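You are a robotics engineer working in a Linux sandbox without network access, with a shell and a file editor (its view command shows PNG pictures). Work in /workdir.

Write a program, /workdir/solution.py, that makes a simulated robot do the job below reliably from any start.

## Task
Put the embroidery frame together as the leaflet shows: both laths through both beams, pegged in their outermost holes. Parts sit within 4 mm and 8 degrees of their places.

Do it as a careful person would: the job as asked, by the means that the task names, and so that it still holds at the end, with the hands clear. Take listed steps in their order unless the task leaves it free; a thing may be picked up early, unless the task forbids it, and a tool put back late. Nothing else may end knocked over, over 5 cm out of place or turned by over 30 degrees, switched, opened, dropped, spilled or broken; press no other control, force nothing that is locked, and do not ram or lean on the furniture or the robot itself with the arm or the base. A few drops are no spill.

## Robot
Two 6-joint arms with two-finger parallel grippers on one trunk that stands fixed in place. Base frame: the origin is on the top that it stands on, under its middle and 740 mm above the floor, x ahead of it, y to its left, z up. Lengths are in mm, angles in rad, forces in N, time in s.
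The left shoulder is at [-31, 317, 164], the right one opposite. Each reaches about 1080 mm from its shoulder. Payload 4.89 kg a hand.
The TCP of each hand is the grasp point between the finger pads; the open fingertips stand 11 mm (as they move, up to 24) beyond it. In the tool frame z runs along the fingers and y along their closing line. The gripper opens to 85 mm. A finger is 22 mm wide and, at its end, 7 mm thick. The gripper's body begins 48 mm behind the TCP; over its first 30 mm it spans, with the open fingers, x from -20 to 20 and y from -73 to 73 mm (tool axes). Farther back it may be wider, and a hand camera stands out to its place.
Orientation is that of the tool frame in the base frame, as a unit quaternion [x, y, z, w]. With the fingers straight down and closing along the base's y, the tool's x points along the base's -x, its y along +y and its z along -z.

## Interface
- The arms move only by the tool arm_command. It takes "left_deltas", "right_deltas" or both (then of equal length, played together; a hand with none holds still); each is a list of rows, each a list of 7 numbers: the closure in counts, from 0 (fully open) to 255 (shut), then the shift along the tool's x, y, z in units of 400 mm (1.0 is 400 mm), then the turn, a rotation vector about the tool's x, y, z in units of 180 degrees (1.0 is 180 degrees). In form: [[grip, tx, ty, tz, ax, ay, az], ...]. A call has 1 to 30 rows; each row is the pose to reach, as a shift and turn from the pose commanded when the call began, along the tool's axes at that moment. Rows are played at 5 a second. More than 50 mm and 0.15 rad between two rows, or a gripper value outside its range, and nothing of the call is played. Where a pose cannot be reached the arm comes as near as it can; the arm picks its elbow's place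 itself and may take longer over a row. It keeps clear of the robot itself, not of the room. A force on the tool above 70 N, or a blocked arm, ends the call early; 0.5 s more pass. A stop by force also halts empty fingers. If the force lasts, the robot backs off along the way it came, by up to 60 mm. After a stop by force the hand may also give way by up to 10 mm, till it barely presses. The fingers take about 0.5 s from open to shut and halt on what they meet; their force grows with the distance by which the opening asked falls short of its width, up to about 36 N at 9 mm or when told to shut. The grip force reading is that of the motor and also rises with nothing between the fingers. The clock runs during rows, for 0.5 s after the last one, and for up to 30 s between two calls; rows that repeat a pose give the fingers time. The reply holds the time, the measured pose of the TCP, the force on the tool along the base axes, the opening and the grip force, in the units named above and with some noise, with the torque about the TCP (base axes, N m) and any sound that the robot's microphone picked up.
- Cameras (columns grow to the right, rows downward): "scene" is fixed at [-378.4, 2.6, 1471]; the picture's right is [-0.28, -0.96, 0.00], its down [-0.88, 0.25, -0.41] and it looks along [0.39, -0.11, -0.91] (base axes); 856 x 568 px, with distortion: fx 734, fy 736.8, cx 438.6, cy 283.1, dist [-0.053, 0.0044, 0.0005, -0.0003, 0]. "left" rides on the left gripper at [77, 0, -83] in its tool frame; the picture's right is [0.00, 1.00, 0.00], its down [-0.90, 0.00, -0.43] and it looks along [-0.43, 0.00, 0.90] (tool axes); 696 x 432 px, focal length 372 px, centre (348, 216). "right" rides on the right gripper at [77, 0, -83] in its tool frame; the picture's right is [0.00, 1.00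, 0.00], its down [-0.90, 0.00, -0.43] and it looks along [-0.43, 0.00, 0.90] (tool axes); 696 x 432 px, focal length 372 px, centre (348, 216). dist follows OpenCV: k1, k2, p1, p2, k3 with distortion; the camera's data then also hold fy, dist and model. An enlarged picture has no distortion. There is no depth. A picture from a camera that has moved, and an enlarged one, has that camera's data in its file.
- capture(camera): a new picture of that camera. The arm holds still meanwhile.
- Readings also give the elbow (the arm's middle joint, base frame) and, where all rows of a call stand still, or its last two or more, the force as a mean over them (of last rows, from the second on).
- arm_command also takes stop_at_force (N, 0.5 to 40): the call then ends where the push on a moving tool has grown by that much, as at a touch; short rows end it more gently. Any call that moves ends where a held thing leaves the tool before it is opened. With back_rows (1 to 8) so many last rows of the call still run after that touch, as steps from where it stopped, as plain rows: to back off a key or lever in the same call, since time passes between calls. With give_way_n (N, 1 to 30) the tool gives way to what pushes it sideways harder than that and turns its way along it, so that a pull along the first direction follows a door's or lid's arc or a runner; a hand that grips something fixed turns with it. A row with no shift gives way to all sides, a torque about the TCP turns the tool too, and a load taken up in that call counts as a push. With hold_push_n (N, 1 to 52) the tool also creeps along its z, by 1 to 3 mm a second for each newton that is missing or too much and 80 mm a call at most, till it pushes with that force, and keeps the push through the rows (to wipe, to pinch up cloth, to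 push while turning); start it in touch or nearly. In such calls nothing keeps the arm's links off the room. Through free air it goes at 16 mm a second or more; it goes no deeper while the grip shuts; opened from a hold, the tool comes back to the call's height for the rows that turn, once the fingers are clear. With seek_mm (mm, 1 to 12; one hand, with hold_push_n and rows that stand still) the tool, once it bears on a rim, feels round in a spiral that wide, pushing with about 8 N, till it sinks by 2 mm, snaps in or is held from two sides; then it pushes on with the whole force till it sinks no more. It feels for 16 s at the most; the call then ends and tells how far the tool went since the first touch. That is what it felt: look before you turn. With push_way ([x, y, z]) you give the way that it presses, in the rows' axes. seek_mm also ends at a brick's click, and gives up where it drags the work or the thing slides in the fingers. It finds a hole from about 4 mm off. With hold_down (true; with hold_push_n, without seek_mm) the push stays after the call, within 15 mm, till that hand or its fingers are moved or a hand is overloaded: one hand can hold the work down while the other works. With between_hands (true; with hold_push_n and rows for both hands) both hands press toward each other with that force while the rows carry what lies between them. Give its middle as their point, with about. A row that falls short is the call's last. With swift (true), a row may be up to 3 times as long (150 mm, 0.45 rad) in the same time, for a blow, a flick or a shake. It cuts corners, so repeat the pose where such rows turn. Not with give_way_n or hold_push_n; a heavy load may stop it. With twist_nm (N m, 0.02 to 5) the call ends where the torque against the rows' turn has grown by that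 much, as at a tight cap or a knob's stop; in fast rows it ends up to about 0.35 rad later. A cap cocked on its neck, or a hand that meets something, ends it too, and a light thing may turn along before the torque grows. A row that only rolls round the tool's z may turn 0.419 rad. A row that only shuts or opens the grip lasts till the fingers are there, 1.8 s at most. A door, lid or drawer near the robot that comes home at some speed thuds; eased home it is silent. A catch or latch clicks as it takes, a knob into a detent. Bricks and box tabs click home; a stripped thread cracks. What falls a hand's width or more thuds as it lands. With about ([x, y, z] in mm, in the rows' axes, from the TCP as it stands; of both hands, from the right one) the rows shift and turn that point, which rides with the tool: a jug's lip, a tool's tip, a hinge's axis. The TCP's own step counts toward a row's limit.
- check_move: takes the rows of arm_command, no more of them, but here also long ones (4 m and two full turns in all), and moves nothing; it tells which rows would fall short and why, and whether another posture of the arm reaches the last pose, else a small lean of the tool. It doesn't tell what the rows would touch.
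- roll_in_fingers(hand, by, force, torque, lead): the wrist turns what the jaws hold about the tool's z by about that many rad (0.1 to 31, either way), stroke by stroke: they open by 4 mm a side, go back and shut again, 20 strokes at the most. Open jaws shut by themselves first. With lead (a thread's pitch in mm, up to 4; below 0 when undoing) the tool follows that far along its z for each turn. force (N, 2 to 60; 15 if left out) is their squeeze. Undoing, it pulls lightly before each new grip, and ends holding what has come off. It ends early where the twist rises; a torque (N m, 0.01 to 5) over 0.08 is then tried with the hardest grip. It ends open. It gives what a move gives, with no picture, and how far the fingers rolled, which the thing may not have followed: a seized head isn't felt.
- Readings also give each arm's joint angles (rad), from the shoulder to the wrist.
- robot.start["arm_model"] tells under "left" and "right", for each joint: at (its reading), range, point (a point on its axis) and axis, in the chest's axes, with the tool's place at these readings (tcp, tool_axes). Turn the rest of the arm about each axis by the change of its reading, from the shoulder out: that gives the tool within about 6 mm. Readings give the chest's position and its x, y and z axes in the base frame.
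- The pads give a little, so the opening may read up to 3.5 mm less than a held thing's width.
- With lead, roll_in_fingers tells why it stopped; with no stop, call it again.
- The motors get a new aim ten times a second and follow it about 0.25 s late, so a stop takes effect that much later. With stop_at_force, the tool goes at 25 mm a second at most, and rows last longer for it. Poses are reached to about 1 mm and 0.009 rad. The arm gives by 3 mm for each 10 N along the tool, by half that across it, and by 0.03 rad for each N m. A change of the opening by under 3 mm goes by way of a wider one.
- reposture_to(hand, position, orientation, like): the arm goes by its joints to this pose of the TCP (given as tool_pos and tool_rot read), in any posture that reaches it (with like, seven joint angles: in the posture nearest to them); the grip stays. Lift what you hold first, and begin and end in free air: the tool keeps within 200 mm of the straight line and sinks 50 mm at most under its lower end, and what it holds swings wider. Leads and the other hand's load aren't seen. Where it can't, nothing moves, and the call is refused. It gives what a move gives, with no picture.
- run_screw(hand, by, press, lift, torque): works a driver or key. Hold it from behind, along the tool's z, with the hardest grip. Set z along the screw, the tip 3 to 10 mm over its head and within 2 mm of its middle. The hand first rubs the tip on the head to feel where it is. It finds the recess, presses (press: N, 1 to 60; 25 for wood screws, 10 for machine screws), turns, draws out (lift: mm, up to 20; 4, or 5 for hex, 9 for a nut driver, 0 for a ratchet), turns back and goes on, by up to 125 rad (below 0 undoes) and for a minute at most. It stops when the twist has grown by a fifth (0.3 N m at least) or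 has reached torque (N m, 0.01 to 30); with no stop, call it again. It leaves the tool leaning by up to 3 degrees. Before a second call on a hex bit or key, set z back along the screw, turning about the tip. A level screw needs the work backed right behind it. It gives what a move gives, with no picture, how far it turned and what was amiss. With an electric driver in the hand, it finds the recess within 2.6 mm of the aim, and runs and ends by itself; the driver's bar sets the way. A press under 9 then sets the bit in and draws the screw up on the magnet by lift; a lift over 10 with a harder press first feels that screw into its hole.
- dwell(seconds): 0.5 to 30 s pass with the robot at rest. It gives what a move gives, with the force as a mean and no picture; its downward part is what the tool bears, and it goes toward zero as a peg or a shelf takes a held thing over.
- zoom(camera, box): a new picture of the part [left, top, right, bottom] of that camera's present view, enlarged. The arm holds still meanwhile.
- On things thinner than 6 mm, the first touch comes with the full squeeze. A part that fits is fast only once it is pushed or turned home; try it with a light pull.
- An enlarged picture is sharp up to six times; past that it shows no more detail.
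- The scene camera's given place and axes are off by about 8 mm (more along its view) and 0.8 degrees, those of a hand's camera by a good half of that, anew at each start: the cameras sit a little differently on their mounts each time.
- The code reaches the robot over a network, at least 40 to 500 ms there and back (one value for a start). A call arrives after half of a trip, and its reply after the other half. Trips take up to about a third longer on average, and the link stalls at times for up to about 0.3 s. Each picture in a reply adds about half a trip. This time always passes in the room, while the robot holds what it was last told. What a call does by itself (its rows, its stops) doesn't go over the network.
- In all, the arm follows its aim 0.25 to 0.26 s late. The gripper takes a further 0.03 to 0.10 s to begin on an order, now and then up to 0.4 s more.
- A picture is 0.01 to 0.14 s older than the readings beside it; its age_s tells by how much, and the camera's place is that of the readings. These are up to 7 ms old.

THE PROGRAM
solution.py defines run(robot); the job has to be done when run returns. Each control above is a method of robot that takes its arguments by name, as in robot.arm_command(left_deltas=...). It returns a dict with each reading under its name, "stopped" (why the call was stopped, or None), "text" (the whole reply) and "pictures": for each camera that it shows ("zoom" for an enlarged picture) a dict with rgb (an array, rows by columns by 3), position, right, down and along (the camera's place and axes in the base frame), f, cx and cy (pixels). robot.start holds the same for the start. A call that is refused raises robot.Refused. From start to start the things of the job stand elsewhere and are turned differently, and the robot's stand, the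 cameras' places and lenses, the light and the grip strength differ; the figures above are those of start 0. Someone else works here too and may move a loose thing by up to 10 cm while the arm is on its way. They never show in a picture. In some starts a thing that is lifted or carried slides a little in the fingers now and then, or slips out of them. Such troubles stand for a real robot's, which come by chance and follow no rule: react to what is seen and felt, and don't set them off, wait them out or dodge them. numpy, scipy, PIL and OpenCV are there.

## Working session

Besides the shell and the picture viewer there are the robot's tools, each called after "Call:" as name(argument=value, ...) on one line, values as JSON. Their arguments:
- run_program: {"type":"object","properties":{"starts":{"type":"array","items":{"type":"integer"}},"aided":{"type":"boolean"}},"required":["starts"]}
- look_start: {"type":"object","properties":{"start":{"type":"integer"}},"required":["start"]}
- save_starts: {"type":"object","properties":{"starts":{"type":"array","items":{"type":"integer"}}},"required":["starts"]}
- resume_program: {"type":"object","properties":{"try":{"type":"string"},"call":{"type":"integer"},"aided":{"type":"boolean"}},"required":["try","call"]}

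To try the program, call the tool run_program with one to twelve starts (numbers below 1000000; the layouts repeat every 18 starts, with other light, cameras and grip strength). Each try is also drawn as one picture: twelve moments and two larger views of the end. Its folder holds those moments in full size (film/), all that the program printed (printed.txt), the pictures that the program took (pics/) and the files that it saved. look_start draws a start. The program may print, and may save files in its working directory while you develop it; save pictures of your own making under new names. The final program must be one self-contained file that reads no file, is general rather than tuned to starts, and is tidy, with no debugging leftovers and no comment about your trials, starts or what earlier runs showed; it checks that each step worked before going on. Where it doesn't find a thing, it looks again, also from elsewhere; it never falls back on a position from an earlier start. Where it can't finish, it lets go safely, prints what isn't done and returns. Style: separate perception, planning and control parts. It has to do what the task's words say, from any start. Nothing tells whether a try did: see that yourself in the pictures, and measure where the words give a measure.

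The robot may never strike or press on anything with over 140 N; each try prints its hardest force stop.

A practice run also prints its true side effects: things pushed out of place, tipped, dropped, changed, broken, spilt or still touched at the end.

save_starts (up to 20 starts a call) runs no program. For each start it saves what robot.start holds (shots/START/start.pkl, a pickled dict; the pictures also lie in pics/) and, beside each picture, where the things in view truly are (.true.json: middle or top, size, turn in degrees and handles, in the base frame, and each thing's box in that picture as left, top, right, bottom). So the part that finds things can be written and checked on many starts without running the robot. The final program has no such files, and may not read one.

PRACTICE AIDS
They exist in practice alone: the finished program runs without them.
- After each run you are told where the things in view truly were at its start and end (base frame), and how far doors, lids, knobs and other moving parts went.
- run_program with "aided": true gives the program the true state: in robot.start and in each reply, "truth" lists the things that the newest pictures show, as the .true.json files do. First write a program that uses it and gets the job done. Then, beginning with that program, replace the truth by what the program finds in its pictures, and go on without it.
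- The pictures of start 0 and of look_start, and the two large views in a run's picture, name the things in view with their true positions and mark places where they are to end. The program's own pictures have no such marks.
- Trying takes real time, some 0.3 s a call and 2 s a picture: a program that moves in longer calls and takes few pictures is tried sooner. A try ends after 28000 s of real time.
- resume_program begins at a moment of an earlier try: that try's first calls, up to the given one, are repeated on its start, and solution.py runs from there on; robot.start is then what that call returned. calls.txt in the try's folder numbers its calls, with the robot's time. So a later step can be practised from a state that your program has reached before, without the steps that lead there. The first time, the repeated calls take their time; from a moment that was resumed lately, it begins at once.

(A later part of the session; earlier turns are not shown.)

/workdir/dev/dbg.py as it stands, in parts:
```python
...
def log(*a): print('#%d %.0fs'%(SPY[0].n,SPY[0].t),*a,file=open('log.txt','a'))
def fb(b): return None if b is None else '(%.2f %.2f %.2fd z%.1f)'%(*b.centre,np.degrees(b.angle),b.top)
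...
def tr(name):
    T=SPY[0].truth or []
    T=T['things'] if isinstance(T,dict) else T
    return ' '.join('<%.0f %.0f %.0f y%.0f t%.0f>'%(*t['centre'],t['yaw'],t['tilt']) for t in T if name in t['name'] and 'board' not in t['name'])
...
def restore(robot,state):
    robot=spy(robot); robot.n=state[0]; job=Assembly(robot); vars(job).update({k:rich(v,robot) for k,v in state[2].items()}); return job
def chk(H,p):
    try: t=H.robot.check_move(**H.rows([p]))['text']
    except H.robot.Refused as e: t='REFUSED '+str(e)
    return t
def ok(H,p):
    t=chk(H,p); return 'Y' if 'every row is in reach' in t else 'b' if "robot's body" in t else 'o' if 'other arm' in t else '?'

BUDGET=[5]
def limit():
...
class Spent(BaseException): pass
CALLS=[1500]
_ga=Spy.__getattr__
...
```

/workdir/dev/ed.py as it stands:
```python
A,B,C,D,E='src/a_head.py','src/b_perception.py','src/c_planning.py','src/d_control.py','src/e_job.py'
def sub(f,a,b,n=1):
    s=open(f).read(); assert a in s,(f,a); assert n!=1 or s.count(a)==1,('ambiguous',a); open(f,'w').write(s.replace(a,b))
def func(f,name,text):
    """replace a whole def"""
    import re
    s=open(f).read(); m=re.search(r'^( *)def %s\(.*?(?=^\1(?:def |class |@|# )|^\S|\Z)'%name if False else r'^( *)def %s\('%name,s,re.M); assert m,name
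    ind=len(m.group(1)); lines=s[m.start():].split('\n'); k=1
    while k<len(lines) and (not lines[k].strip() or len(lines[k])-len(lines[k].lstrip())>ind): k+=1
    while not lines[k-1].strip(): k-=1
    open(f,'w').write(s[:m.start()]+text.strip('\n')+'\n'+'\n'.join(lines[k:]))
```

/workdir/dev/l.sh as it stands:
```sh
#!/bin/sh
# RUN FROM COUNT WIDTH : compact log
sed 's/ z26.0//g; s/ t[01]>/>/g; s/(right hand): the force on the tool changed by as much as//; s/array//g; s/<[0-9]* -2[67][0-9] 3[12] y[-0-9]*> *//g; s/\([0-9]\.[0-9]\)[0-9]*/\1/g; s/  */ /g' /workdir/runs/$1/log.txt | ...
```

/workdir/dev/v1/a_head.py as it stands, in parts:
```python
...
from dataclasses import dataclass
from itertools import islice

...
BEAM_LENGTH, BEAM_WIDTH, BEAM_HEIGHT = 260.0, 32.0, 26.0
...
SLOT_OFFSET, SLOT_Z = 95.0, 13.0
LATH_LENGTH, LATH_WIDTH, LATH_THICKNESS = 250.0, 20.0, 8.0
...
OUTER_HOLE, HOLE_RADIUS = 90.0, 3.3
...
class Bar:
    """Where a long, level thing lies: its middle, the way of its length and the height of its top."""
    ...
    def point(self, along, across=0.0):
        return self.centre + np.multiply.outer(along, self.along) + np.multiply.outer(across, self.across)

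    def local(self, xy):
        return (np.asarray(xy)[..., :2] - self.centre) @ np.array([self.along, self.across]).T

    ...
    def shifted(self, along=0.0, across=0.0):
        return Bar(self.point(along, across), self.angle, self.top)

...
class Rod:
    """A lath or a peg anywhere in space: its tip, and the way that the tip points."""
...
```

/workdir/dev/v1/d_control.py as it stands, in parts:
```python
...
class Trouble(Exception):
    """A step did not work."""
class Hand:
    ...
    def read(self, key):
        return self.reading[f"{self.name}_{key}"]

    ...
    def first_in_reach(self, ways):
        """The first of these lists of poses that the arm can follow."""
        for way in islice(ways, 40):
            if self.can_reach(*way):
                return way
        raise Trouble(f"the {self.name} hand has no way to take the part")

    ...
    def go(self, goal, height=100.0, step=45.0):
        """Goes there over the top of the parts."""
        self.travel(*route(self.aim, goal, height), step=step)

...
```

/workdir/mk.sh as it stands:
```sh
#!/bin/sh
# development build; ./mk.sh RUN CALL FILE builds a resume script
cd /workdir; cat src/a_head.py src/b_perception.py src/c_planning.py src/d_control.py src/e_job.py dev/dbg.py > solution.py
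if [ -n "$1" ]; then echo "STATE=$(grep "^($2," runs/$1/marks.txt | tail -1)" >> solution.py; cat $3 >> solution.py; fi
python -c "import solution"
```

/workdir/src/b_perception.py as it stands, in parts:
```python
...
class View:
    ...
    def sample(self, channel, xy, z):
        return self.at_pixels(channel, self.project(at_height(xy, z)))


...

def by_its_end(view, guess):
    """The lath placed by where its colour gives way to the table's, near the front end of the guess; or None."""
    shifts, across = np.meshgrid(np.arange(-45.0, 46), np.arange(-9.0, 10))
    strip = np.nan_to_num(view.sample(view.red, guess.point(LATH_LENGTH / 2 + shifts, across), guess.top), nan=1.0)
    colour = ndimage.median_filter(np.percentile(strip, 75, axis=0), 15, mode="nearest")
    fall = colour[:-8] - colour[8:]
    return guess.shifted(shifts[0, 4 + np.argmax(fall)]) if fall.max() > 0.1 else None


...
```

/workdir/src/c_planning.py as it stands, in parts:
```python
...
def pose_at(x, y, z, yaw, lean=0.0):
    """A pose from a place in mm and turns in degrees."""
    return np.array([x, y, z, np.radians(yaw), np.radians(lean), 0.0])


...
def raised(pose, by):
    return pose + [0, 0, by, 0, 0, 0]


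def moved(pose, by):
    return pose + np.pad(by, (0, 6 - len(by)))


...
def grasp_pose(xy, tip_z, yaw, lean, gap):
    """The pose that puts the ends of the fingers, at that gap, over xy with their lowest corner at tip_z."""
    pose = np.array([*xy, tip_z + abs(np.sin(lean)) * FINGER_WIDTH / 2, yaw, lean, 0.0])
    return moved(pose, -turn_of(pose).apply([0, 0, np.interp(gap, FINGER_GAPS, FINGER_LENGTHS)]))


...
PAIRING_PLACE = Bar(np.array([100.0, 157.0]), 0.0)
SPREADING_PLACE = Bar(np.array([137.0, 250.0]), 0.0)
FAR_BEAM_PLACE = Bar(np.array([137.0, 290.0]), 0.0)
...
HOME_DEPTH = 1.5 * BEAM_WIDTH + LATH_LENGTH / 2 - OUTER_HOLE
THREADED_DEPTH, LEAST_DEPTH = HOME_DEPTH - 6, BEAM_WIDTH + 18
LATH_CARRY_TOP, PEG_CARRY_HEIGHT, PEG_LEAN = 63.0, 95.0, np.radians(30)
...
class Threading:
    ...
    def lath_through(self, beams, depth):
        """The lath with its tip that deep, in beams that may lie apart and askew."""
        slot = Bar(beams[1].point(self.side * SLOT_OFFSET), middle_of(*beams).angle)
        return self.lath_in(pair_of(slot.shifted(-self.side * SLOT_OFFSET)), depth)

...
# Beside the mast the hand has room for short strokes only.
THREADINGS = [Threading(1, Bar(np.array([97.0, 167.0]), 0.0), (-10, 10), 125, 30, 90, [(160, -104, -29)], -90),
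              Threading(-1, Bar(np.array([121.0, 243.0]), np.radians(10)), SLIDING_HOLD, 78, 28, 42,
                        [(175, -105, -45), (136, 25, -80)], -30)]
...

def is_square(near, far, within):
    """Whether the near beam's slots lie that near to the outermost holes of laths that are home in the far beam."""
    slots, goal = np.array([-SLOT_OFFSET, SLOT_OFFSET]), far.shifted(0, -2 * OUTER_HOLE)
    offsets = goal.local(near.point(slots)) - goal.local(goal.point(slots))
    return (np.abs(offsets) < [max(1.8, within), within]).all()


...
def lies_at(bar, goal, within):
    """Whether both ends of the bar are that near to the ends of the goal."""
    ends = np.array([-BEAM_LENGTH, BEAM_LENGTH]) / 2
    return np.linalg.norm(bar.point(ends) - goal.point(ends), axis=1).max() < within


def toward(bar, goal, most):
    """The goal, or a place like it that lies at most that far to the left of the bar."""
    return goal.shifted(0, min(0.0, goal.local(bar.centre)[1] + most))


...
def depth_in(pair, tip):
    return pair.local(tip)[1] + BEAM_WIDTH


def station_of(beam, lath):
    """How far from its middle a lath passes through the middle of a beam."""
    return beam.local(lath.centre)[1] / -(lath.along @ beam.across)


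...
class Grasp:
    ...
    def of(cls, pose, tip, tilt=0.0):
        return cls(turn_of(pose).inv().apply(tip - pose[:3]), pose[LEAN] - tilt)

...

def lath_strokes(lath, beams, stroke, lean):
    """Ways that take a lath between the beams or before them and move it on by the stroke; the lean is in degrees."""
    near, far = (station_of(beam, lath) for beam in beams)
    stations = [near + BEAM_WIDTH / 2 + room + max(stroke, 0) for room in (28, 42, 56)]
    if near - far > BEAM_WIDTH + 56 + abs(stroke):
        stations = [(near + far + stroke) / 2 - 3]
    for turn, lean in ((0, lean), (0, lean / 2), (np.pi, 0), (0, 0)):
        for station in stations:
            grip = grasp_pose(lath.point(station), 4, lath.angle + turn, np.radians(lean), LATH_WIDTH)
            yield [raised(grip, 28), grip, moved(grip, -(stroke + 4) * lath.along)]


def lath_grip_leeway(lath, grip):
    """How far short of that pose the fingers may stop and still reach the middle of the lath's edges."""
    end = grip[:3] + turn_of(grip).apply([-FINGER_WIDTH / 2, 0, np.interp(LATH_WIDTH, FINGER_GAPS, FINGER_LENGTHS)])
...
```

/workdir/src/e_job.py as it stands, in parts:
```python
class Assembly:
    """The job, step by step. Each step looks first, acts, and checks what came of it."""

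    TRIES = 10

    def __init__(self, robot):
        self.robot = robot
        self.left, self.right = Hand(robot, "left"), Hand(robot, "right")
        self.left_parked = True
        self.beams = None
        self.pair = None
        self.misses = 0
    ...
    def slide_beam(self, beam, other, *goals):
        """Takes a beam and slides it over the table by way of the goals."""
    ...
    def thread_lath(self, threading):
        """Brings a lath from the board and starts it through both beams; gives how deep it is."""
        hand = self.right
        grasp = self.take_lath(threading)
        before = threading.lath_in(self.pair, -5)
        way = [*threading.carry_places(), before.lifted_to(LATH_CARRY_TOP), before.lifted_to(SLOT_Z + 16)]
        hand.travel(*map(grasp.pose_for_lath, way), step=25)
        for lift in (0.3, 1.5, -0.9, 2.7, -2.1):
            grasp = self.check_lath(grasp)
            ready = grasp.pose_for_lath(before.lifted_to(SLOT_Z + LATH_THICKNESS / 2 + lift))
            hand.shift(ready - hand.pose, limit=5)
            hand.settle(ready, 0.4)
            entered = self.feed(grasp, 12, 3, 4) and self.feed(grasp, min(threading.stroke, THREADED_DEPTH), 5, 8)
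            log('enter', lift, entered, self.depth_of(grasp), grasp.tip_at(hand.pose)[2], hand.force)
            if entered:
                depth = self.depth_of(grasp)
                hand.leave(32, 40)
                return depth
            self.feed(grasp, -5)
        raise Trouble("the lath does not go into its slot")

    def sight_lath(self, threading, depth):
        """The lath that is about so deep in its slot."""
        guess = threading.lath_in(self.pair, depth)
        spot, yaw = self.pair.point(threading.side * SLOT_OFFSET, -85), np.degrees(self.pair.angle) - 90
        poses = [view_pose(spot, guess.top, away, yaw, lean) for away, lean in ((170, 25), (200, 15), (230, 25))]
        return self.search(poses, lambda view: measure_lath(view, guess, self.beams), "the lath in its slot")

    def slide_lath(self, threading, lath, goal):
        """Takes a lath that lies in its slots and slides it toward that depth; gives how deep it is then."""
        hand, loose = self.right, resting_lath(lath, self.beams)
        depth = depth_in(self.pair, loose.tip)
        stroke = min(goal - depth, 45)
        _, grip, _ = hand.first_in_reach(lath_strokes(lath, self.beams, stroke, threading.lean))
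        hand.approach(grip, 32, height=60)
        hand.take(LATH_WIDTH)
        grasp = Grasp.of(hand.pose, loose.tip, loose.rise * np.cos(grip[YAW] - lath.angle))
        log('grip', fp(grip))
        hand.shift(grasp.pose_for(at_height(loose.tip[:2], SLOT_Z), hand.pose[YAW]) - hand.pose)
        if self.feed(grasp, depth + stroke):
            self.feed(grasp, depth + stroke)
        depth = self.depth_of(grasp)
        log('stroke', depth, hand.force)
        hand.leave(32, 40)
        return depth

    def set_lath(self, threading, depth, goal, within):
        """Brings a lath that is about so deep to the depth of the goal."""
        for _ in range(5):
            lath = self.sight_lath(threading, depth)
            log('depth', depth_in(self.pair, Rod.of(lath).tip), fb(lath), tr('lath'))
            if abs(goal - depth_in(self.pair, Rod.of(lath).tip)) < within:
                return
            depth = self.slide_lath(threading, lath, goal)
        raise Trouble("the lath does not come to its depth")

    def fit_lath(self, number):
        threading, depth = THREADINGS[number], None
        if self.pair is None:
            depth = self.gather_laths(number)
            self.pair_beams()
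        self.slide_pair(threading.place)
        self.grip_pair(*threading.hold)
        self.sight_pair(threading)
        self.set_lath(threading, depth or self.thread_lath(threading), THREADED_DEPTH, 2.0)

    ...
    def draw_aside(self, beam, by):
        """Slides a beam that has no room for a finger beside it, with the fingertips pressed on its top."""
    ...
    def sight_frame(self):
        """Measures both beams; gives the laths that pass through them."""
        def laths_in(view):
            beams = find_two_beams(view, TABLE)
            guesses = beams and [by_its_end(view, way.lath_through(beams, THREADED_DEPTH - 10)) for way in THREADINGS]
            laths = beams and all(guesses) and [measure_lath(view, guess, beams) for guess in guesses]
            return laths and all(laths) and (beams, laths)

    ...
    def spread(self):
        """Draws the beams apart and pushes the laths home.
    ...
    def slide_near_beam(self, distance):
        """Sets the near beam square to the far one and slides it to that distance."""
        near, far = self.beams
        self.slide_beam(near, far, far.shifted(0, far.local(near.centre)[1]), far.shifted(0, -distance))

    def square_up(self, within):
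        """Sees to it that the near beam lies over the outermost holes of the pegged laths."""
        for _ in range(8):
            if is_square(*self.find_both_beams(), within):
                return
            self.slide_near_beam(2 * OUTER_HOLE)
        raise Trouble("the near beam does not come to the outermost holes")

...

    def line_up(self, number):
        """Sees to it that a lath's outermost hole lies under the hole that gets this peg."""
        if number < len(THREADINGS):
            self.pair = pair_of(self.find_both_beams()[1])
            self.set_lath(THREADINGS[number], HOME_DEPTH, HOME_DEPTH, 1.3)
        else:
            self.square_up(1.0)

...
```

```bash
cd /workdir && grep " frame " runs/054_start205/log.txt | sed 's/ z26.0//g; s/\([0-9]\.[0-9]\)[0-9]*/\1/g' | cut -d'<' -f1 | cut -c1-120; dev/l.sh 054_start209 440 200 | grep "STOP\|TROUBLE\|fallen\|MARK\|gripped\|SOUND" | cut -c1-170
```

```text
#195 312s frame (137.5 233.6 -0.1d) (137.6 265.7 -0.1d) rel [ -0.0 -32.0] [77.7 75.7] 
#206 331s frame (137.5 233.3 -0.0d) (137.8 291.7 1.4d) rel [ -1.7 -58.3] [53.   53.1] 
#224 352s frame (137.5 233.5 -0.0d) (136.7 291.2 0.5d) rel [  0.3 -57.7] [55.1 52.1 ] 
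#241 375s frame (137.1 235.7 -1.0d) (136.8 295.1 -1.2d) rel [  1.6 -59.3] [54.6 71.0] 
#256 393s frame (137.0 236.0 -1.0d) (136.8 290.2 -0.1d) rel [  0.3 -54.2 ] [57.9 77.9] 
#271 416s frame (136.5 235.9 -0.9d) (136.8 289.8 -0.1d) rel [ -0.0 -53.9] [76.5 77.8] 
#287 435s frame (135.5 210.6 0.0d) (136.9 290.0 -0.1d) rel [ -1.1 -79.4] [52.9 51.9] 
#303 458s frame (136.0 210.6 -0.0d) (136.8 290.0 -0.2d) rel [ -0.5 -79.4] [52.8 76.6 ] 
#319 483s frame (136.0 210.6 -0.0d) (136.6 290.1 -0.1d) rel [ -0.3 -79.5] [76.6 76.6] 
#334 501s frame (135.7 183.8 0.3d) (136.5 290.0 -0.1d) rel [  -0.5 -106.2] [50.4 49.2] 
#354 526s frame (135.3 193.3 -3.2d) (136.7 290.1 -0.1d) rel [ -1.2 -96.8] [53.5 77.4] 
#369 549s frame (132.8 198.7 -0.7d) (135.7 290.7 0.1d) rel [ -3.0 -92.0] [76.3 78.5] 
#385 569s frame (136.2 172.2 0.2d) (136.0 290.8 0.1d) rel [  -0.0 -118.6] [51.5 50.7 ] 
#401 592s frame (135.9 172.3 0.0d) (135.5 290.9 0.0d) rel [   0.3 -118.6] [51.5 76.4] 
#416 615s frame (135.5 172.4 0.0d) (135.8 291.1 0.1d) rel [  -0.6 -118.7] [76.5 76.6] 
#431 634s frame (136.0 146.1 -0.0d) (135.6 291.1 0.0d) rel [   0.1 -144.9] [50.9 50.9] 
#445 656s frame (135.7 146.4 0.0d) (135.5 291.3 0.1d) rel [  -0.1 -144.9] [77.1 50.9] 
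#463 680s frame (134.8 148.4 -0.8d) (134.5 294.0 -1.1d) rel [   3.2 -145.5] [76.9 71.8] 
#483 701s frame (134.7 148.5 -0.8d) (136.9 289.9 0.1d) rel [  -2.4 -141.3] [79.0 77.6] 
#500 722s frame (137.2 121.3 0.0d) (137.0 289.9 0.1d) rel [  -0.4  -168.5] [54.0 53.3] 
#515 743s frame (136.5 121.2 0.1d) (136.8 290.6 -0.1d) rel [   0.1 -169.4] [53.8 75.6] 
#530 766s frame (135.9 125.5 1.7d) (136.9 296.5 2.2d) rel [  -7.7 -170.7] [66.3 75.4] 
#544 788s frame (136.7 126.1 1.7d) (137.1 303.0 2.4d) rel [  -7.8 -176.8 ] [71.0 75.2] 
#558 810s frame (135.6 126.6 1.6d) (136.9 313.8 2.1d) rel [  -8.1 -187.0] [72.3 75.1 ] 
#573 832s frame (135.4 127.4 1.6d) (136.6 318.8 2.1d) rel [  -8.4 -191.1] [78.7 74.5] 
#589 854s frame (134.9 127.2 1.5d) (135.3 318.7 1.9d) rel [  -6.7 -191.3] [78.9 82.3] 
#605 877s frame (135.8 127.1 1.4d) (135.8 318.8 1.7d) rel [  -5.9 -191.6] [83.2 82.2] 
#623 898s frame (142.0 138.9 2.0d) (135.9 318.5 1.8d) rel [   0.4 -179.6] [88.5 84.2 ] 
#637 919s frame (140.6 138.2 1.8d) (134.7 318.0 1.7d) rel [   0.3 -179.9] [83.2 81.5] 
#453 742s MARK 6
#466 776s STOP right [165.0 -63.1 95.0 | 4.9 30.1 0.2] for [165.0 -5.5 95.5 | -70.0 30.0 0.0] 1 (right hand): the held thing left the tool; the commanded [0.6 0.3 0.3]
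#466 776s TROUBLE <138 110 13 y-90> <137 291 13 y-90> <43 201 13 y-180> <233 201 13 y-180> <177 -43 22 y-100 t180>
#491 822s fallen [177.3 -41.9] Rod(tip=([176.3, -43.4, 43.3]), way=([-0.0, 0. , 1. ])) <177 -43 22 y-100 t180>
#496 835s gripped 15.0 [176.6 -43.4 27.1 | -75.0 0.0 0.0]
#498 841s STOP right [164.9 -30.2 50.2 | -74.9 42.7 0.4] for [164.9 -30.0 15.0 | -74.9 42.9 0.0] [ 0.8 -0.3 -0.5]
#514 870s fallen [165.5 -26.3] Rod(tip=([175.7, -57.5, 7.0]), way=([ 0.3, -0.9, -0.0])) <169 -37 8 y-162 t90>
#519 880s gripped 14.7 [162.0 -15.3 24.1 | 108.0 55.0 0.0]
#528 901s STOP right [183.8 -252.9 60.1 | -89.9 -35.1 0.0] for [182.6 -253.2 49.7 | -90.0 -34.9 0.2] 4 [0.4 0.1 0.6]
#544 940s STOP right [164.7 -122.7 95.2 | 81.8 30.1 -0.3] for [165.0 -5.5 95.5 | -69.9 30.0 -0.0] (right hand): the held thing left the tool; the commanded [0.4 0.2 1.1]
#544 940s TROUBLE <138 110 13 y-90> <137 291 13 y-90> <43 201 13 y-180> <233 201 13 y-180> <229 -194 16 y-94 t90>
#567 982s fallen [ 220.3 -196.1] Rod(tip=([ 250.3, -195.3, 14.9 ]), way=([ 1. , -0.0, 0. ])) <229 -194 16 y-94 t90>
#574 996s gripped 14.8 [216.9 -193.1 32.0 | -3.8 0.0 0.0]
#576 1004s STOP right [165.2 -30.0 24.2 | -74.7 0.1 0.1] for [165.0 -30.1 15.4 | -74.9 0.1 0.0] 5 [-0.8 -0.6 0.8]
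#592 1033s fallen [169.2 -29.8] Rod(tip=([178.1, -61.5, 6.8]), way=([ 0.2, -0.9, -0.0])) <172 -41 8 y-165 t90>
#597 1044s gripped 15.0 [166.2 -18.8 24.1 | 105.5 55.0 0.0]
#599 1048s STOP right [165.9 -28.6 94.4 | 87.8 46.9 0.3] for [165.0 -112.6 95.0 | -59.4 -21.0 -0.0] (right hand): the held thing left the tool; the commanded [-0.1 -0.1 -
#599 1048s TROUBLE <138 110 13 y-90> <137 291 13 y-90> <43 201 13 y-180> <233 201 13 y-180> <148 14 8 y-153 t90>
#621 1090s fallen [152.4 4.0] Rod(tip=([138.1, 32.6, 7.1]), way=([-0.4, 0.8, -0.0])) <148 14 8 y-153 t90>
#626 1103s gripped 14.5 [153.2 2.7 25.4 | -63.2 0.0 0.0]
#627 1108s STOP right [160.5 -15.5 100.2 | 30.9 0.1 0.4] for [163.8 -26.7 100.0 | 88.1 0.5 0.0] 2 (right hand): the held thing left the tool; the commanded [-0.3 -0.2 -0.
#627 1108s TROUBLE <138 110 13 y-90> <137 291 13 y-90> <43 201 13 y-180> <233 201 13 y-180> <147 -16 8 y-77 t90>
#649 1150s fallen [158.3 -14.2] Rod(tip=([126.5, -20.9, 6.9]), way=([-0.9, -0.2, -0.0])) <147 -16 8 y-77 t90>
#654 1162s gripped 15.0 [159.2 -13.7 25.4 | 12.4 0.0 0.0]
#656 1171s STOP right [165.4 -30.0 25.0 | 104.9 0.5 0.1] for [164.9 -30.0 14.5 | 105.0 0.5 0.0] 5 [0. 0.3 0.8]
#672 1196s fallen [164.2 -32.4] Rod(tip=([172.4, -63.7, 7.0]), way=([ 0.2, -0.9, -0.0])) <167 -43 8 y15 t90>
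#677 1207s gripped 15.1 [160.7 -21.0 24.1 | 105.3 55.0 0.0]
#680 1217s STOP right [165.4 -112.9 94.9 | -59.2 -21.2 -0.0] for [183.1 -275.3 94.7 | -90.0 -34.8 0.0] (right hand): the held thing left the tool; the commanded [-0.1 0.1
#680 1217s TROUBLE <138 110 13 y-90> <137 291 13 y-90> <43 201 13 y-180> <233 201 13 y-180> <273 -18 7 y-166 t90>
#704 1264s fallen [275.8 -28.8] Rod(tip=([267.7, 2.8 , 6.8]), way=([-0.2, 0.9, -0. ])) <273 -18 7 y-166 t90>
#708 1275s STOP right [275.8 -29.5 49.6 | -75.3 -0.1 0.0] for [276.0 -29.6 24.6 | -75.6 -0.0 0.0] [-0.2 -0.2 0.5]
#712 1285s STOP right [276.8 -30.2 42.4 | 104.3 0.0 0.0] for [276.1 -29.6 25.3 | 104.3 0.0 0.0] [-0.8 -0.5 0.1]
#716 1291s STOP right [274.0 -24.0 33.4 | 104.3 30.3 0.0] for [274.3 -23.2 27.2 | 104.3 30.0 0.0] [ 0.6 0.7 -0.1]
#721 1298s STOP right [273.6 -23.0 27.3 | 104.5 0.1 -0.1] for [274.3 -22.9 26.1 | 104.3 0.0 -0.0] [-1.2 -0.8 -0.7]
#722 1299s gripped 14.9 [274.3 -22.8 25.4 | 104.3 0.0 0.0]
#723 1306s STOP right [182.1 -28.7 100.5 | -46.6 0.0 0.2] for [182.0 -28.9 100.0 | -46.9 -0.0 -0.0] 0 (right hand): the held thing left the tool; the commanded [-0.1 -0.3
#723 1306s TROUBLE <138 110 13 y-90> <137 291 13 y-90> <43 201 13 y-180> <233 201 13 y-180> <199 -29 8 y64 t90>
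```

```bash
cd /workdir && cat > dev/m.py <<'E'
def run(robot):
    job=restore(robot,STATE); H=job.right; CALLS[0]=5000
    H.go(pose_at(70,200,100,-60,10))
    print(chk(H,grasp_pose(np.array([20.,200]),4,-np.pi/2,0,20)))
    print(chk(H,grasp_pose(np.array([20.,200]),4,-np.pi/2,0.5,20)))
    print(chk(H,grasp_pose(np.array([20.,260]),4,np.pi/2,0,20)))
    ys=np.arange(100,271,20.)
    print('yaw lean', ys)
    for yaw,lean in ((-90,40),(-90,28),(-90,14),(-90,0),(-90,-14),(-90,-28),(90,-28),(90,-14),(90,0),(90,14),(90,28)):
        out=[]
        for y in ys:
            lo,hi=0.,80.
            for _ in range(5):
                x=(lo+hi)/2
                p=grasp_pose(np.array([x,y]),4,np.radians(yaw),np.radians(lean),20)
                if ok(H,p)=='Y': hi=x
                else: lo=x
            out.append('%3.0f'%hi)
        print(yaw,lean,' '.join(out))
E
./mk.sh 054_start199 444 dev/m.py
```

```text
(no output)
```

Call:
resume_program(try="054_start199", call=444, aided=true)

```text
start 199: the program ran to its end; ended at 889 s after 499 calls; force stops 0; side effects: none; picture: runs/055_start199/film.png
truly, at the start (base frame, mm): frame beam middle [82.0, 149.0, 13.0], turned -111.0 degrees; frame beam middle [127.0, 298.0, 13.0], turned -89.0 degrees; frame lath middle [108.0, -160.0, 24.0], turned -90.0 degrees; frame lath middle [108.0, -212.0, 24.0], turned -90.0 degrees; brass peg middle [83.0, -270.0, 32.0], turned 90.0 degrees; brass peg middle [133.0, -270.0, 32.0], turned 90.0 degrees; brass peg middle [183.0, -270.0, 32.0], turned 90.0 degrees; frame leaflet middle [410.0, 156.0, 133.0], turned -98.0 degrees; yellow t-shirt middle [322.0, -444.0, 9.0], its own corners (two of the hem, then the upper outer ends) [[388.0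, -323.0, 2.0], [381.0, -324.0, 16.0], [459.0, -425.0, 9.0], [468.0, -435.0, 10.0]], the middle of its top edge [226.0, -347.0, 23.0], 32% lying open
truly, at the end (base frame, mm): frame beam middle [139.0, 109.0, 13.0], turned -89.0 degrees; frame beam middle [137.0, 290.0, 13.0], turned -90.0 degrees; frame lath middle [43.0, 198.0, 13.0], turned -179.0 degrees; frame lath middle [233.0, 200.0, 13.0], turned -179.0 degrees; frame leaflet middle [410.0, 156.0, 133.0], turned -98.0 degrees; pink scarf middle [345.0, 508.0, 18.0], its own corners [[384.0, 483.0, 1.0], [445.0, 590.0, 1.0], [250.0, 601.0, 1.0], [215.0, 441.0, 1.0]], 37% lying open; lath board middle [108.0, -215.0, 17.0], turned -90.0 degrees
every row is in reach
right hand would fall short: row 1 (row 1: the arm would meet the robot's body; short by 32.0 mm and 0.227 rad; no clear posture reaches the last pose from here; it does with the tool turned by [0.0, 0.227, 0.122] rad about the base axes)
every row is in reach
yaw lean [100. 120. 140. 160. 180. 200. 220. 240. 260.]
-90 40  80  52  48  35  38  50  60  70  78
-90 28  50  45  32  40  50  58  62  68  60
-90 14  30  38  45  50  52  52  40   2   2
-90 0  42  45  45  30   2   2   2   2  80
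-90 -14  15   2   2   2   2   2   2  80  80
-90 -28   2   2   2   2   2  80  80  80  80
90 -28  80  80  80  70  75  78  80  80  70
90 -14  62  52  45  52  55  55  40   2   2
90 0  42  42  42  28   2   2   2   2   2
90 14   8   2   2   2   2   2   2   2  80
90 28   2   2   2   2   2   2  80  80  80
```

```bash
cd /workdir && cat > dev/x.py <<'E'
exec(open('/workdir/dev/ed.py').read())
func(B,'by_its_end','''def by_its_end(view, guess):
    """The lath placed by where its colour gives way to the table's, near the front end of the guess; or None."""
    shifts, across = np.meshgrid(np.arange(-65.0, 66), np.arange(-9.0, 10))
    strip = np.nan_to_num(view.sample(view.red, guess.point(LATH_LENGTH / 2 + shifts, across), guess.top), nan=1.0)
    colour = ndimage.median_filter(np.minimum(np.percentile(strip, 75, axis=0), 0.18), 15, mode="nearest")
    fall = colour[:-8] - colour[8:]
    return guess.shifted(shifts[0, 4 + np.argmax(fall)]) if fall.max() > 0.1 else None
''')
sub(C,'SPREADING_PLACE = Bar(np.array([137.0, 250.0]), 0.0)','SPREADING_PLACE = Bar(np.array([137.0, 212.0]), 0.0)')
sub(C,'THREADED_DEPTH, LEAST_DEPTH = HOME_DEPTH - 6, BEAM_WIDTH + 18','THREADED_DEPTH, SPREADING_DEPTH, LEAST_DEPTH = 130.0, HOME_DEPTH - 6, BEAM_WIDTH + 18')
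sub(C,'125, 30, 90, [(160','125, 30, 86, [(160')
func(C,'is_square','''def is_square(near, far, within, apart=2 * OUTER_HOLE):
    """Whether the near beam lies in line with the far one and that far from it, to within so much at its slots."""
    slots, goal = np.array([-SLOT_OFFSET, SLOT_OFFSET]), far.shifted(0, -apart)
    offsets = goal.local(near.point(slots)) - goal.local(goal.point(slots))
    return (np.abs(offsets) < [max(1.8, within), within]).all()
''')
func(C,'lath_strokes','''def lath_strokes(lath, beams, stroke, lean):
    """Ways that take a lath between the beams or before them and move it on by the stroke; the lean is in degrees.

    Those come first that could also be followed a little nearer to the mast.
    """
    near, far = (station_of(beam, lath) for beam in beams)
    stations = [near + BEAM_WIDTH / 2 + room + max(stroke, 0) for room in (28, 42, 56)]
    if near - far > BEAM_WIDTH + 46 + abs(stroke):
        stations = [(near + far + stroke) / 2]
    turns = dict.fromkeys([(0, lean), (0, lean / 2), (0, 0), (0, -15), (np.pi, 0)])
    for margin, (turn, tilt), station in product((8, 0), turns, stations):
        grip = grasp_pose(lath.point(station), 4, lath.angle + turn, np.radians(tilt), LATH_WIDTH)
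        yield [raised(grip, 28), grip, moved(grip, [-margin]), moved(grip, -(stroke + 4) * lath.along)]
''')
sub(A,'from itertools import islice','from itertools import islice, product')
sub(E,'min(threading.stroke, THREADED_DEPTH)','threading.stroke')
sub(E,'''    def slide_lath(self, threading, lath, goal):''','''    def slide_lath(self, lath, goal, lean=0):''')
sub(E,'_, grip, _ = hand.first_in_reach(lath_strokes(lath, self.beams, stroke, threading.lean))','_, grip, *_ = hand.first_in_reach(lath_strokes(lath, self.beams, stroke, lean))')
func(E,'set_lath','''    def deepen_lath(self, threading, depth):
        """Brings a lath that is about so deep to where its middle lies in the beams."""
        for _ in range(6):
            lath = self.sight_lath(threading, depth)
            log('depth', depth_in(self.pair, Rod.of(lath).tip), fb(lath), tr('lath'))
            if abs(THREADED_DEPTH - depth_in(self.pair, Rod.of(lath).tip)) < 5:
                return
            depth = self.slide_lath(lath, THREADED_DEPTH, threading.lean)
        raise Trouble("the lath does not come to its depth")
''')
sub(E,'self.set_lath(threading, depth or self.thread_lath(threading), THREADED_DEPTH, 2.0)','self.deepen_lath(threading, depth or self.thread_lath(threading))')
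sub(E,'way.lath_through(beams, THREADED_DEPTH - 10)','way.lath_through(beams, HOME_DEPTH + 5)')
func(E,'spread','''    def spread(self, pegged=0):
        """Draws the beams apart and pushes those laths home that are not yet pegged.

        Loose laths go along with the near beam, so it moves only as far at a time as they stay in the far one.
        """
        for _ in range(40):
            laths = self.sight_frame()[pegged:]
            near, far = self.beams
            depths = np.array([depth_in(self.pair, Rod.of(lath).tip) for lath in laths])
            apart, leeway = -far.local(near.centre)[1], max(0.0, depths.min() - LEAST_DEPTH)
            short, far_goal = 2 * OUTER_HOLE - apart, toward(far, FAR_BEAM_PLACE, leeway)
            finger_room = apart > BEAM_WIDTH + 20
            if not finger_room and leeway > 8:
                self.draw_aside(far, min(leeway, BEAM_WIDTH + 26 - apart))
            elif finger_room and not lies_at(far, far_goal, 6):
                self.slide_beam(far, near, Bar(far.centre, far_goal.angle), far_goal)
            elif finger_room and not is_square(near, far, 2.0, apart + min(short, leeway * (leeway > 8))):
                self.slide_near_beam(apart + min(short, leeway))
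            elif short > 2.0:
                self.slide_lath(laths[np.argmin(depths)], SPREADING_DEPTH)
            elif np.abs(depths - HOME_DEPTH).max() > 1.3:
                self.slide_lath(laths[np.argmax(np.abs(depths - HOME_DEPTH))], HOME_DEPTH)
            else:
                return
        raise Trouble("the beams do not come apart to the outermost holes")
''')
func(E,'line_up','''    def line_up(self, number):
        """Sees to it that a lath's outermost hole lies under the hole that gets this peg."""
        if number < len(THREADINGS):
            self.spread(number)
        else:
            self.square_up(1.0)
''')
sub(E,'TRIES = 10','TRIES = 15')
E
python dev/x.py && sed -i 's/CALLS=\[1500\]/CALLS=[1800]/; s/BUDGET=\[5\]/BUDGET=[9]/' dev/dbg.py && ./mk.sh
```

```text
(no output)
```

Call:
run_program(starts=[200,201,204,205,210,211,212,213], aided=true)

```text
start 200: the program ran to its end; ended at 1092 s after 629 calls; force stops 0; side effects: none; picture: runs/056_start200/film.png
truly, at the start (base frame, mm): frame beam middle [114.0, 121.0, 13.0], turned -80.0 degrees; frame beam middle [145.0, 292.0, 13.0], turned -74.0 degrees; frame lath middle [137.0, -162.0, 24.0], turned -91.0 degrees; frame lath middle [137.0, -214.0, 24.0], turned -91.0 degrees; brass peg middle [61.0, -271.0, 32.0], turned 89.0 degrees; brass peg middle [161.0, -272.0, 32.0], turned 89.0 degrees; brass peg middle [211.0, -273.0, 32.0], turned 89.0 degrees; frame leaflet middle [459.0, 84.0, 133.0], turned -85.0 degrees; yellow t-shirt middle [322.0, -444.0, 9.0], its own corners (two of the hem, then the upper outer ends) [[388.0, -323.0, 2.0], [381.0, -324.0, 16.0], [459.0, -425.0, 9.0], [468.0, -435.0, 10.0]], the middle of its top edge [226.0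, -347.0, 23.0], 32% lying open
truly, at the end (base frame, mm): frame beam middle [129.0, 111.0, 13.0], turned -91.0 degrees; frame beam middle [131.0, 291.0, 13.0], turned -91.0 degrees; frame lath middle [35.0, 202.0, 13.0], turned 179.0 degrees; frame lath middle [225.0, 200.0, 13.0], turned 179.0 degrees; brass peg middle [34.0, 112.0, 24.0], turned -31.0 degrees; brass peg middle [223.0, 110.0, 24.0], turned -92.0 degrees; brass peg middle [36.0, 292.0, 24.0], turned -30.0 degrees; brass peg middle [226.0, 290.0, 24.0], turned -107.0 degrees; frame leaflet middle [459.0, 84.0, 133.0], turned -85.0 degrees; pink scarf middle [345.0, 508.0, 18.0], its own corners [[384.0, 483.0, 1.0], [445.0, 590.0, 1.0], [250.0, 601.0, 1.0], [215.0, 441.0, 1.0]], 37% lying open
Trouble: cannot find the lath in its slot
The frame is put together.

start 201: the program ran to its end; ended at 970 s after 600 calls; force stops 0; side effects: none; picture: runs/056_start201/film.png
truly, at the start (base frame, mm): frame beam middle [96.0, 140.0, 13.0], turned -68.0 degrees; frame beam middle [62.0, 275.0, 13.0], turned -72.0 degrees; frame lath middle [109.0, -160.0, 24.0], turned -91.0 degrees; frame lath middle [108.0, -212.0, 24.0], turned -91.0 degrees; brass peg middle [33.0, -269.0, 32.0], turned 89.0 degrees; brass peg middle [83.0, -269.0, 32.0], turned 89.0 degrees; brass peg middle [133.0, -270.0, 32.0], turned 89.0 degrees; brass peg middle [183.0, -271.0, 32.0], turned 89.0 degrees; frame leaflet middle [429.0, 2.0, 133.0], turned -87.0 degrees; yellow t-shirt middle [322.0, -444.0, 9.0], its own corners (two of the hem, then the upper outer ends) [[388.0, -323.0, 2.0], [381.0, -324.0, 16.0], [459.0, -425.0, 9.0], [468.0, -435.0, 10.0]], the middle of its top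 edge [226.0, -347.0, 23.0], 32% lying open
truly, at the end (base frame, mm): frame beam middle [136.0, 111.0, 13.0], turned -92.0 degrees; frame beam middle [138.0, 292.0, 13.0], turned -91.0 degrees; frame lath middle [42.0, 204.0, 13.0], turned 179.0 degrees; frame lath middle [232.0, 199.0, 13.0], turned 179.0 degrees; brass peg middle [41.0, 114.0, 24.0], turned -31.0 degrees; brass peg middle [230.0, 108.0, 24.0], turned -91.0 degrees; brass peg middle [43.0, 294.0, 24.0], turned -31.0 degrees; brass peg middle [233.0, 289.0, 24.0], turned -91.0 degrees; frame leaflet middle [429.0, 2.0, 133.0], turned -87.0 degrees; pink scarf middle [345.0, 508.0, 18.0], its own corners [[384.0, 483.0, 1.0], [445.0, 590.0, 1.0], [250.0, 601.0, 1.0], [215.0, 441.0, 1.0]], 37% lying open
Trouble: the lath does not show between the fingers
The frame is put together.

start 204: the program ran to its end; ended at 933 s after 618 calls; force stops 0; side effects: none; picture: runs/056_start204/film.png
truly, at the start (base frame, mm): frame beam middle [81.0, 140.0, 13.0], turned -74.0 degrees; frame beam middle [101.0, 277.0, 13.0], turned -74.0 degrees; frame lath middle [126.0, -161.0, 24.0], turned -93.0 degrees; frame lath middle [123.0, -213.0, 24.0], turned -93.0 degrees; brass peg middle [46.0, -267.0, 32.0], turned 87.0 degrees; brass peg middle [96.0, -269.0, 32.0], turned 87.0 degrees; brass peg middle [145.0, -272.0, 32.0], turned 87.0 degrees; brass peg middle [195.0, -274.0, 32.0], turned 87.0 degrees; frame leaflet middle [479.0, 122.0, 133.0], turned -103.0 degrees; yellow t-shirt middle [322.0, -444.0, 9.0], its own corners (two of the hem, then the upper outer ends) [[388.0, -323.0, 2.0], [381.0, -324.0, 16.0], [459.0, -425.0, 9.0], [468.0, -435.0, 10.0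]], the middle of its top edge [226.0, -347.0, 23.0], 32% lying open; lath board middle [123.0, -216.0, 17.0], turned -93.0 degrees
truly, at the end (base frame, mm): frame beam middle [135.0, 110.0, 13.0], turned -90.0 degrees; frame beam middle [137.0, 290.0, 13.0], turned -90.0 degrees; frame lath middle [41.0, 200.0, 13.0], turned 179.0 degrees; frame lath middle [231.0, 200.0, 13.0], turned 179.0 degrees; brass peg middle [40.0, 110.0, 24.0], turned -41.0 degrees; brass peg middle [229.0, 110.0, 24.0], turned -93.0 degrees; brass peg middle [42.0, 291.0, 24.0], turned -41.0 degrees; brass peg middle [232.0, 290.0, 24.0], turned -93.0 degrees; frame leaflet middle [479.0, 122.0, 133.0], turned -103.0 degrees; pink scarf middle [345.0, 508.0, 18.0], its own corners [[384.0, 483.0, 1.0], [445.0, 590.0, 1.0], [250.0, 601.0, 1.0], [215.0, 441.0, 1.0]], 37% lying open
The frame is put together.

start 205: the program ran to its end; ended at 938 s after 611 calls; force stops 0; side effects: none; picture: runs/056_start205/film.png
truly, at the start (base frame, mm): frame beam middle [124.0, 145.0, 13.0], turned -95.0 degrees; frame beam middle [92.0, 297.0, 13.0], turned -87.0 degrees; frame lath middle [132.0, -162.0, 24.0], turned -91.0 degrees; frame lath middle [131.0, -214.0, 24.0], turned -91.0 degrees; brass peg middle [56.0, -271.0, 32.0], turned 89.0 degrees; brass peg middle [106.0, -272.0, 32.0], turned 89.0 degrees; brass peg middle [156.0, -272.0, 32.0], turned 89.0 degrees; brass peg middle [206.0, -273.0, 32.0], turned 89.0 degrees; frame leaflet middle [389.0, -23.0, 133.0], turned -90.0 degrees
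truly, at the end (base frame, mm): frame beam middle [136.0, 108.0, 13.0], turned -90.0 degrees; frame beam middle [137.0, 289.0, 13.0], turned -90.0 degrees; frame lath middle [42.0, 198.0, 13.0], turned 180.0 degrees; frame lath middle [232.0, 199.0, 13.0], turned 180.0 degrees; brass peg middle [41.0, 108.0, 24.0], turned -31.0 degrees; brass peg middle [232.0, 108.0, 24.0], turned -90.0 degrees; brass peg middle [42.0, 289.0, 24.0], turned -31.0 degrees; brass peg middle [232.0, 289.0, 24.0], turned -90.0 degrees; frame leaflet middle [389.0, -23.0, 133.0], turned -90.0 degrees; pink scarf middle [345.0, 508.0, 18.0], its own corners [[384.0, 483.0, 1.0], [445.0, 590.0, 1.0], [250.0, 601.0, 1.0], [215.0, 441.0, 1.0]], 37% lying open
The frame is put together.

start 210: the program ran to its end; ended at 311 s after 185 calls; force stops 0; side effects: none; picture: runs/056_start210/film.png
truly, at the start (base frame, mm): frame beam middle [84.0, 143.0, 13.0], turned -107.0 degrees; frame beam middle [92.0, 285.0, 13.0], turned -72.0 degrees; frame lath middle [110.0, -158.0, 24.0], turned -90.0 degrees; frame lath middle [109.0, -210.0, 24.0], turned -90.0 degrees; brass peg middle [34.0, -268.0, 32.0], turned 90.0 degrees; brass peg middle [84.0, -268.0, 32.0], turned 90.0 degrees; brass peg middle [134.0, -268.0, 32.0], turned 90.0 degrees; brass peg middle [184.0, -269.0, 32.0], turned 90.0 degrees; frame leaflet middle [416.0, 102.0, 133.0], turned -103.0 degrees
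truly, at the end (base frame, mm): frame beam middle [83.0, 143.0, 13.0], turned -107.0 degrees; frame beam middle [92.0, 285.0, 13.0], turned -72.0 degrees; frame lath middle [110.0, -158.0, 24.0], turned -90.0 degrees; frame lath middle [109.0, -210.0, 24.0], turned -90.0 degrees; frame leaflet middle [416.0, 102.0, 133.0], turned -103.0 degrees; lath board middle [109.0, -213.0, 17.0], turned -90.0 degrees
Trouble: the right hand met something on its way down
Trouble: the right hand met something on its way down
Trouble: the right hand met something on its way down
Trouble: the right hand met something on its way down
Trouble: the right hand met something on its way down
Trouble: the right hand met something on its way down
Trouble: the right hand met something on its way down
Trouble: the right hand met something on its way down
Trouble: the right hand met something on its way down
Trouble: the right hand met something on its way down
Not done: lath 1, lath 2, making room for the frame, drawing the beams apart, peg 1, peg 2, peg 3, peg 4, the last check

start 211: the program ran to its end; ended at 979 s after 631 calls; force stops 0; side effects: none; picture: runs/056_start211/film.png
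truly, at the start (base frame, mm): frame beam middle [116.0, 145.0, 13.0], turned -116.0 degrees; frame beam middle [92.0, 296.0, 13.0], turned -84.0 degrees; frame lath middle [108.0, -160.0, 24.0], turned -90.0 degrees; frame lath middle [108.0, -212.0, 24.0], turned -90.0 degrees; brass peg middle [33.0, -270.0, 32.0], turned 90.0 degrees; brass peg middle [83.0, -270.0, 32.0], turned 90.0 degrees; brass peg middle [133.0, -270.0, 32.0], turned 90.0 degrees; frame leaflet middle [429.0, 145.0, 133.0], turned -92.0 degrees; yellow t-shirt middle [322.0, -444.0, 9.0], its own corners (two of the hem, then the upper outer ends) [[388.0, -323.0, 2.0], [381.0, -324.0, 16.0], [459.0, -425.0, 9.0], [468.0, -435.0, 10.0]], the middle of its top edge [226.0, -347.0, 23.0], 32% lying open
truly, at the end (base frame, mm): frame beam middle [137.0, 111.0, 13.0], turned -90.0 degrees; frame beam middle [136.0, 291.0, 13.0], turned -90.0 degrees; frame lath middle [41.0, 200.0, 13.0], turned -180.0 degrees; frame lath middle [231.0, 201.0, 13.0], turned -180.0 degrees; brass peg middle [42.0, 111.0, 24.0], turned -30.0 degrees; brass peg middle [232.0, 111.0, 24.0], turned -90.0 degrees; brass peg middle [41.0, 290.0, 24.0], turned -45.0 degrees; brass peg middle [231.0, 291.0, 24.0], turned -75.0 degrees; frame leaflet middle [429.0, 145.0, 133.0], turned -92.0 degrees; pink scarf middle [345.0, 508.0, 18.0], its own corners [[384.0, 483.0, 1.0], [445.0, 590.0, 1.0], [250.0, 601.0, 1.0], [215.0, 441.0, 1.0]], 37% lying open
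Trouble: the right hand met something on its way down
The frame is put together.

start 212: the program ran to its end; ended at 1077 s after 761 calls; force stops 0; side effects: none; picture: runs/056_start212/film.png
truly, at the start (base frame, mm): frame beam middle [84.0, 112.0, 13.0], turned -100.0 degrees; frame beam middle [94.0, 272.0, 13.0], turned -68.0 degrees; frame lath middle [108.0, -160.0, 24.0], turned -90.0 degrees; frame lath middle [108.0, -212.0, 24.0], turned -90.0 degrees; brass peg middle [33.0, -270.0, 32.0], turned 90.0 degrees; brass peg middle [83.0, -270.0, 32.0], turned 90.0 degrees; brass peg middle [133.0, -270.0, 32.0], turned 90.0 degrees; brass peg middle [183.0, -270.0, 32.0], turned 90.0 degrees; frame leaflet middle [429.0, 34.0, 133.0], turned -100.0 degrees
truly, at the end (base frame, mm): frame beam middle [131.0, 111.0, 13.0], turned -92.0 degrees; frame beam middle [136.0, 291.0, 13.0], turned -91.0 degrees; frame lath middle [38.0, 204.0, 13.0], turned 179.0 degrees; frame lath middle [229.0, 198.0, 13.0], turned 179.0 degrees; brass peg middle [36.0, 115.0, 24.0], turned -30.0 degrees; brass peg middle [226.0, 108.0, 24.0], turned -90.0 degrees; brass peg middle [41.0, 294.0, 24.0], turned -30.0 degrees; brass peg middle [230.0, 289.0, 24.0], turned -90.0 degrees; frame leaflet middle [429.0, 34.0, 133.0], turned -100.0 degrees; pink scarf middle [345.0, 508.0, 18.0], its own corners [[384.0, 483.0, 1.0], [445.0, 590.0, 1.0], [250.0, 601.0, 1.0], [215.0, 441.0, 1.0]], 37% lying open
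The frame is put together.

start 213: the program ran to its end; ended at 1133 s after 588 calls; force stops 0; side effects: none; picture: runs/056_start213/film.png
truly, at the start (base frame, mm): frame beam middle [107.0, 121.0, 13.0], turned -97.0 degrees; frame beam middle [99.0, 300.0, 13.0], turned -81.0 degrees; frame lath middle [108.0, -160.0, 24.0], turned -90.0 degrees; frame lath middle [108.0, -212.0, 24.0], turned -90.0 degrees; brass peg middle [33.0, -270.0, 32.0], turned 90.0 degrees; brass peg middle [83.0, -270.0, 32.0], turned 90.0 degrees; brass peg middle [133.0, -270.0, 32.0], turned 90.0 degrees; frame leaflet middle [413.0, 82.0, 133.0], turned -90.0 degrees; yellow t-shirt middle [322.0, -444.0, 9.0], its own corners (two of the hem, then the upper outer ends) [[388.0, -323.0, 2.0], [381.0, -324.0, 16.0], [459.0, -425.0, 9.0], [468.0, -435.0, 10.0]], the middle of its top edge [226.0, -347.0, 23.0], 32% lying open
truly, at the end (base frame, mm): frame beam middle [138.0, 112.0, 13.0], turned -91.0 degrees; frame beam middle [139.0, 291.0, 13.0], turned -90.0 degrees; frame lath middle [44.0, 203.0, 13.0], turned 180.0 degrees; frame lath middle [234.0, 200.0, 13.0], turned 180.0 degrees; brass peg middle [44.0, 113.0, 24.0], turned -30.0 degrees; brass peg middle [233.0, 111.0, 24.0], turned -91.0 degrees; brass peg middle [44.0, 292.0, 24.0], turned -30.0 degrees; brass peg middle [234.0, 290.0, 24.0], turned -90.0 degrees; frame leaflet middle [413.0, 82.0, 133.0], turned -90.0 degrees; pink scarf middle [345.0, 508.0, 18.0], its own corners [[384.0, 483.0, 1.0], [445.0, 590.0, 1.0], [250.0, 601.0, 1.0], [215.0, 441.0, 1.0]], 37% lying open
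The frame is put together.
```

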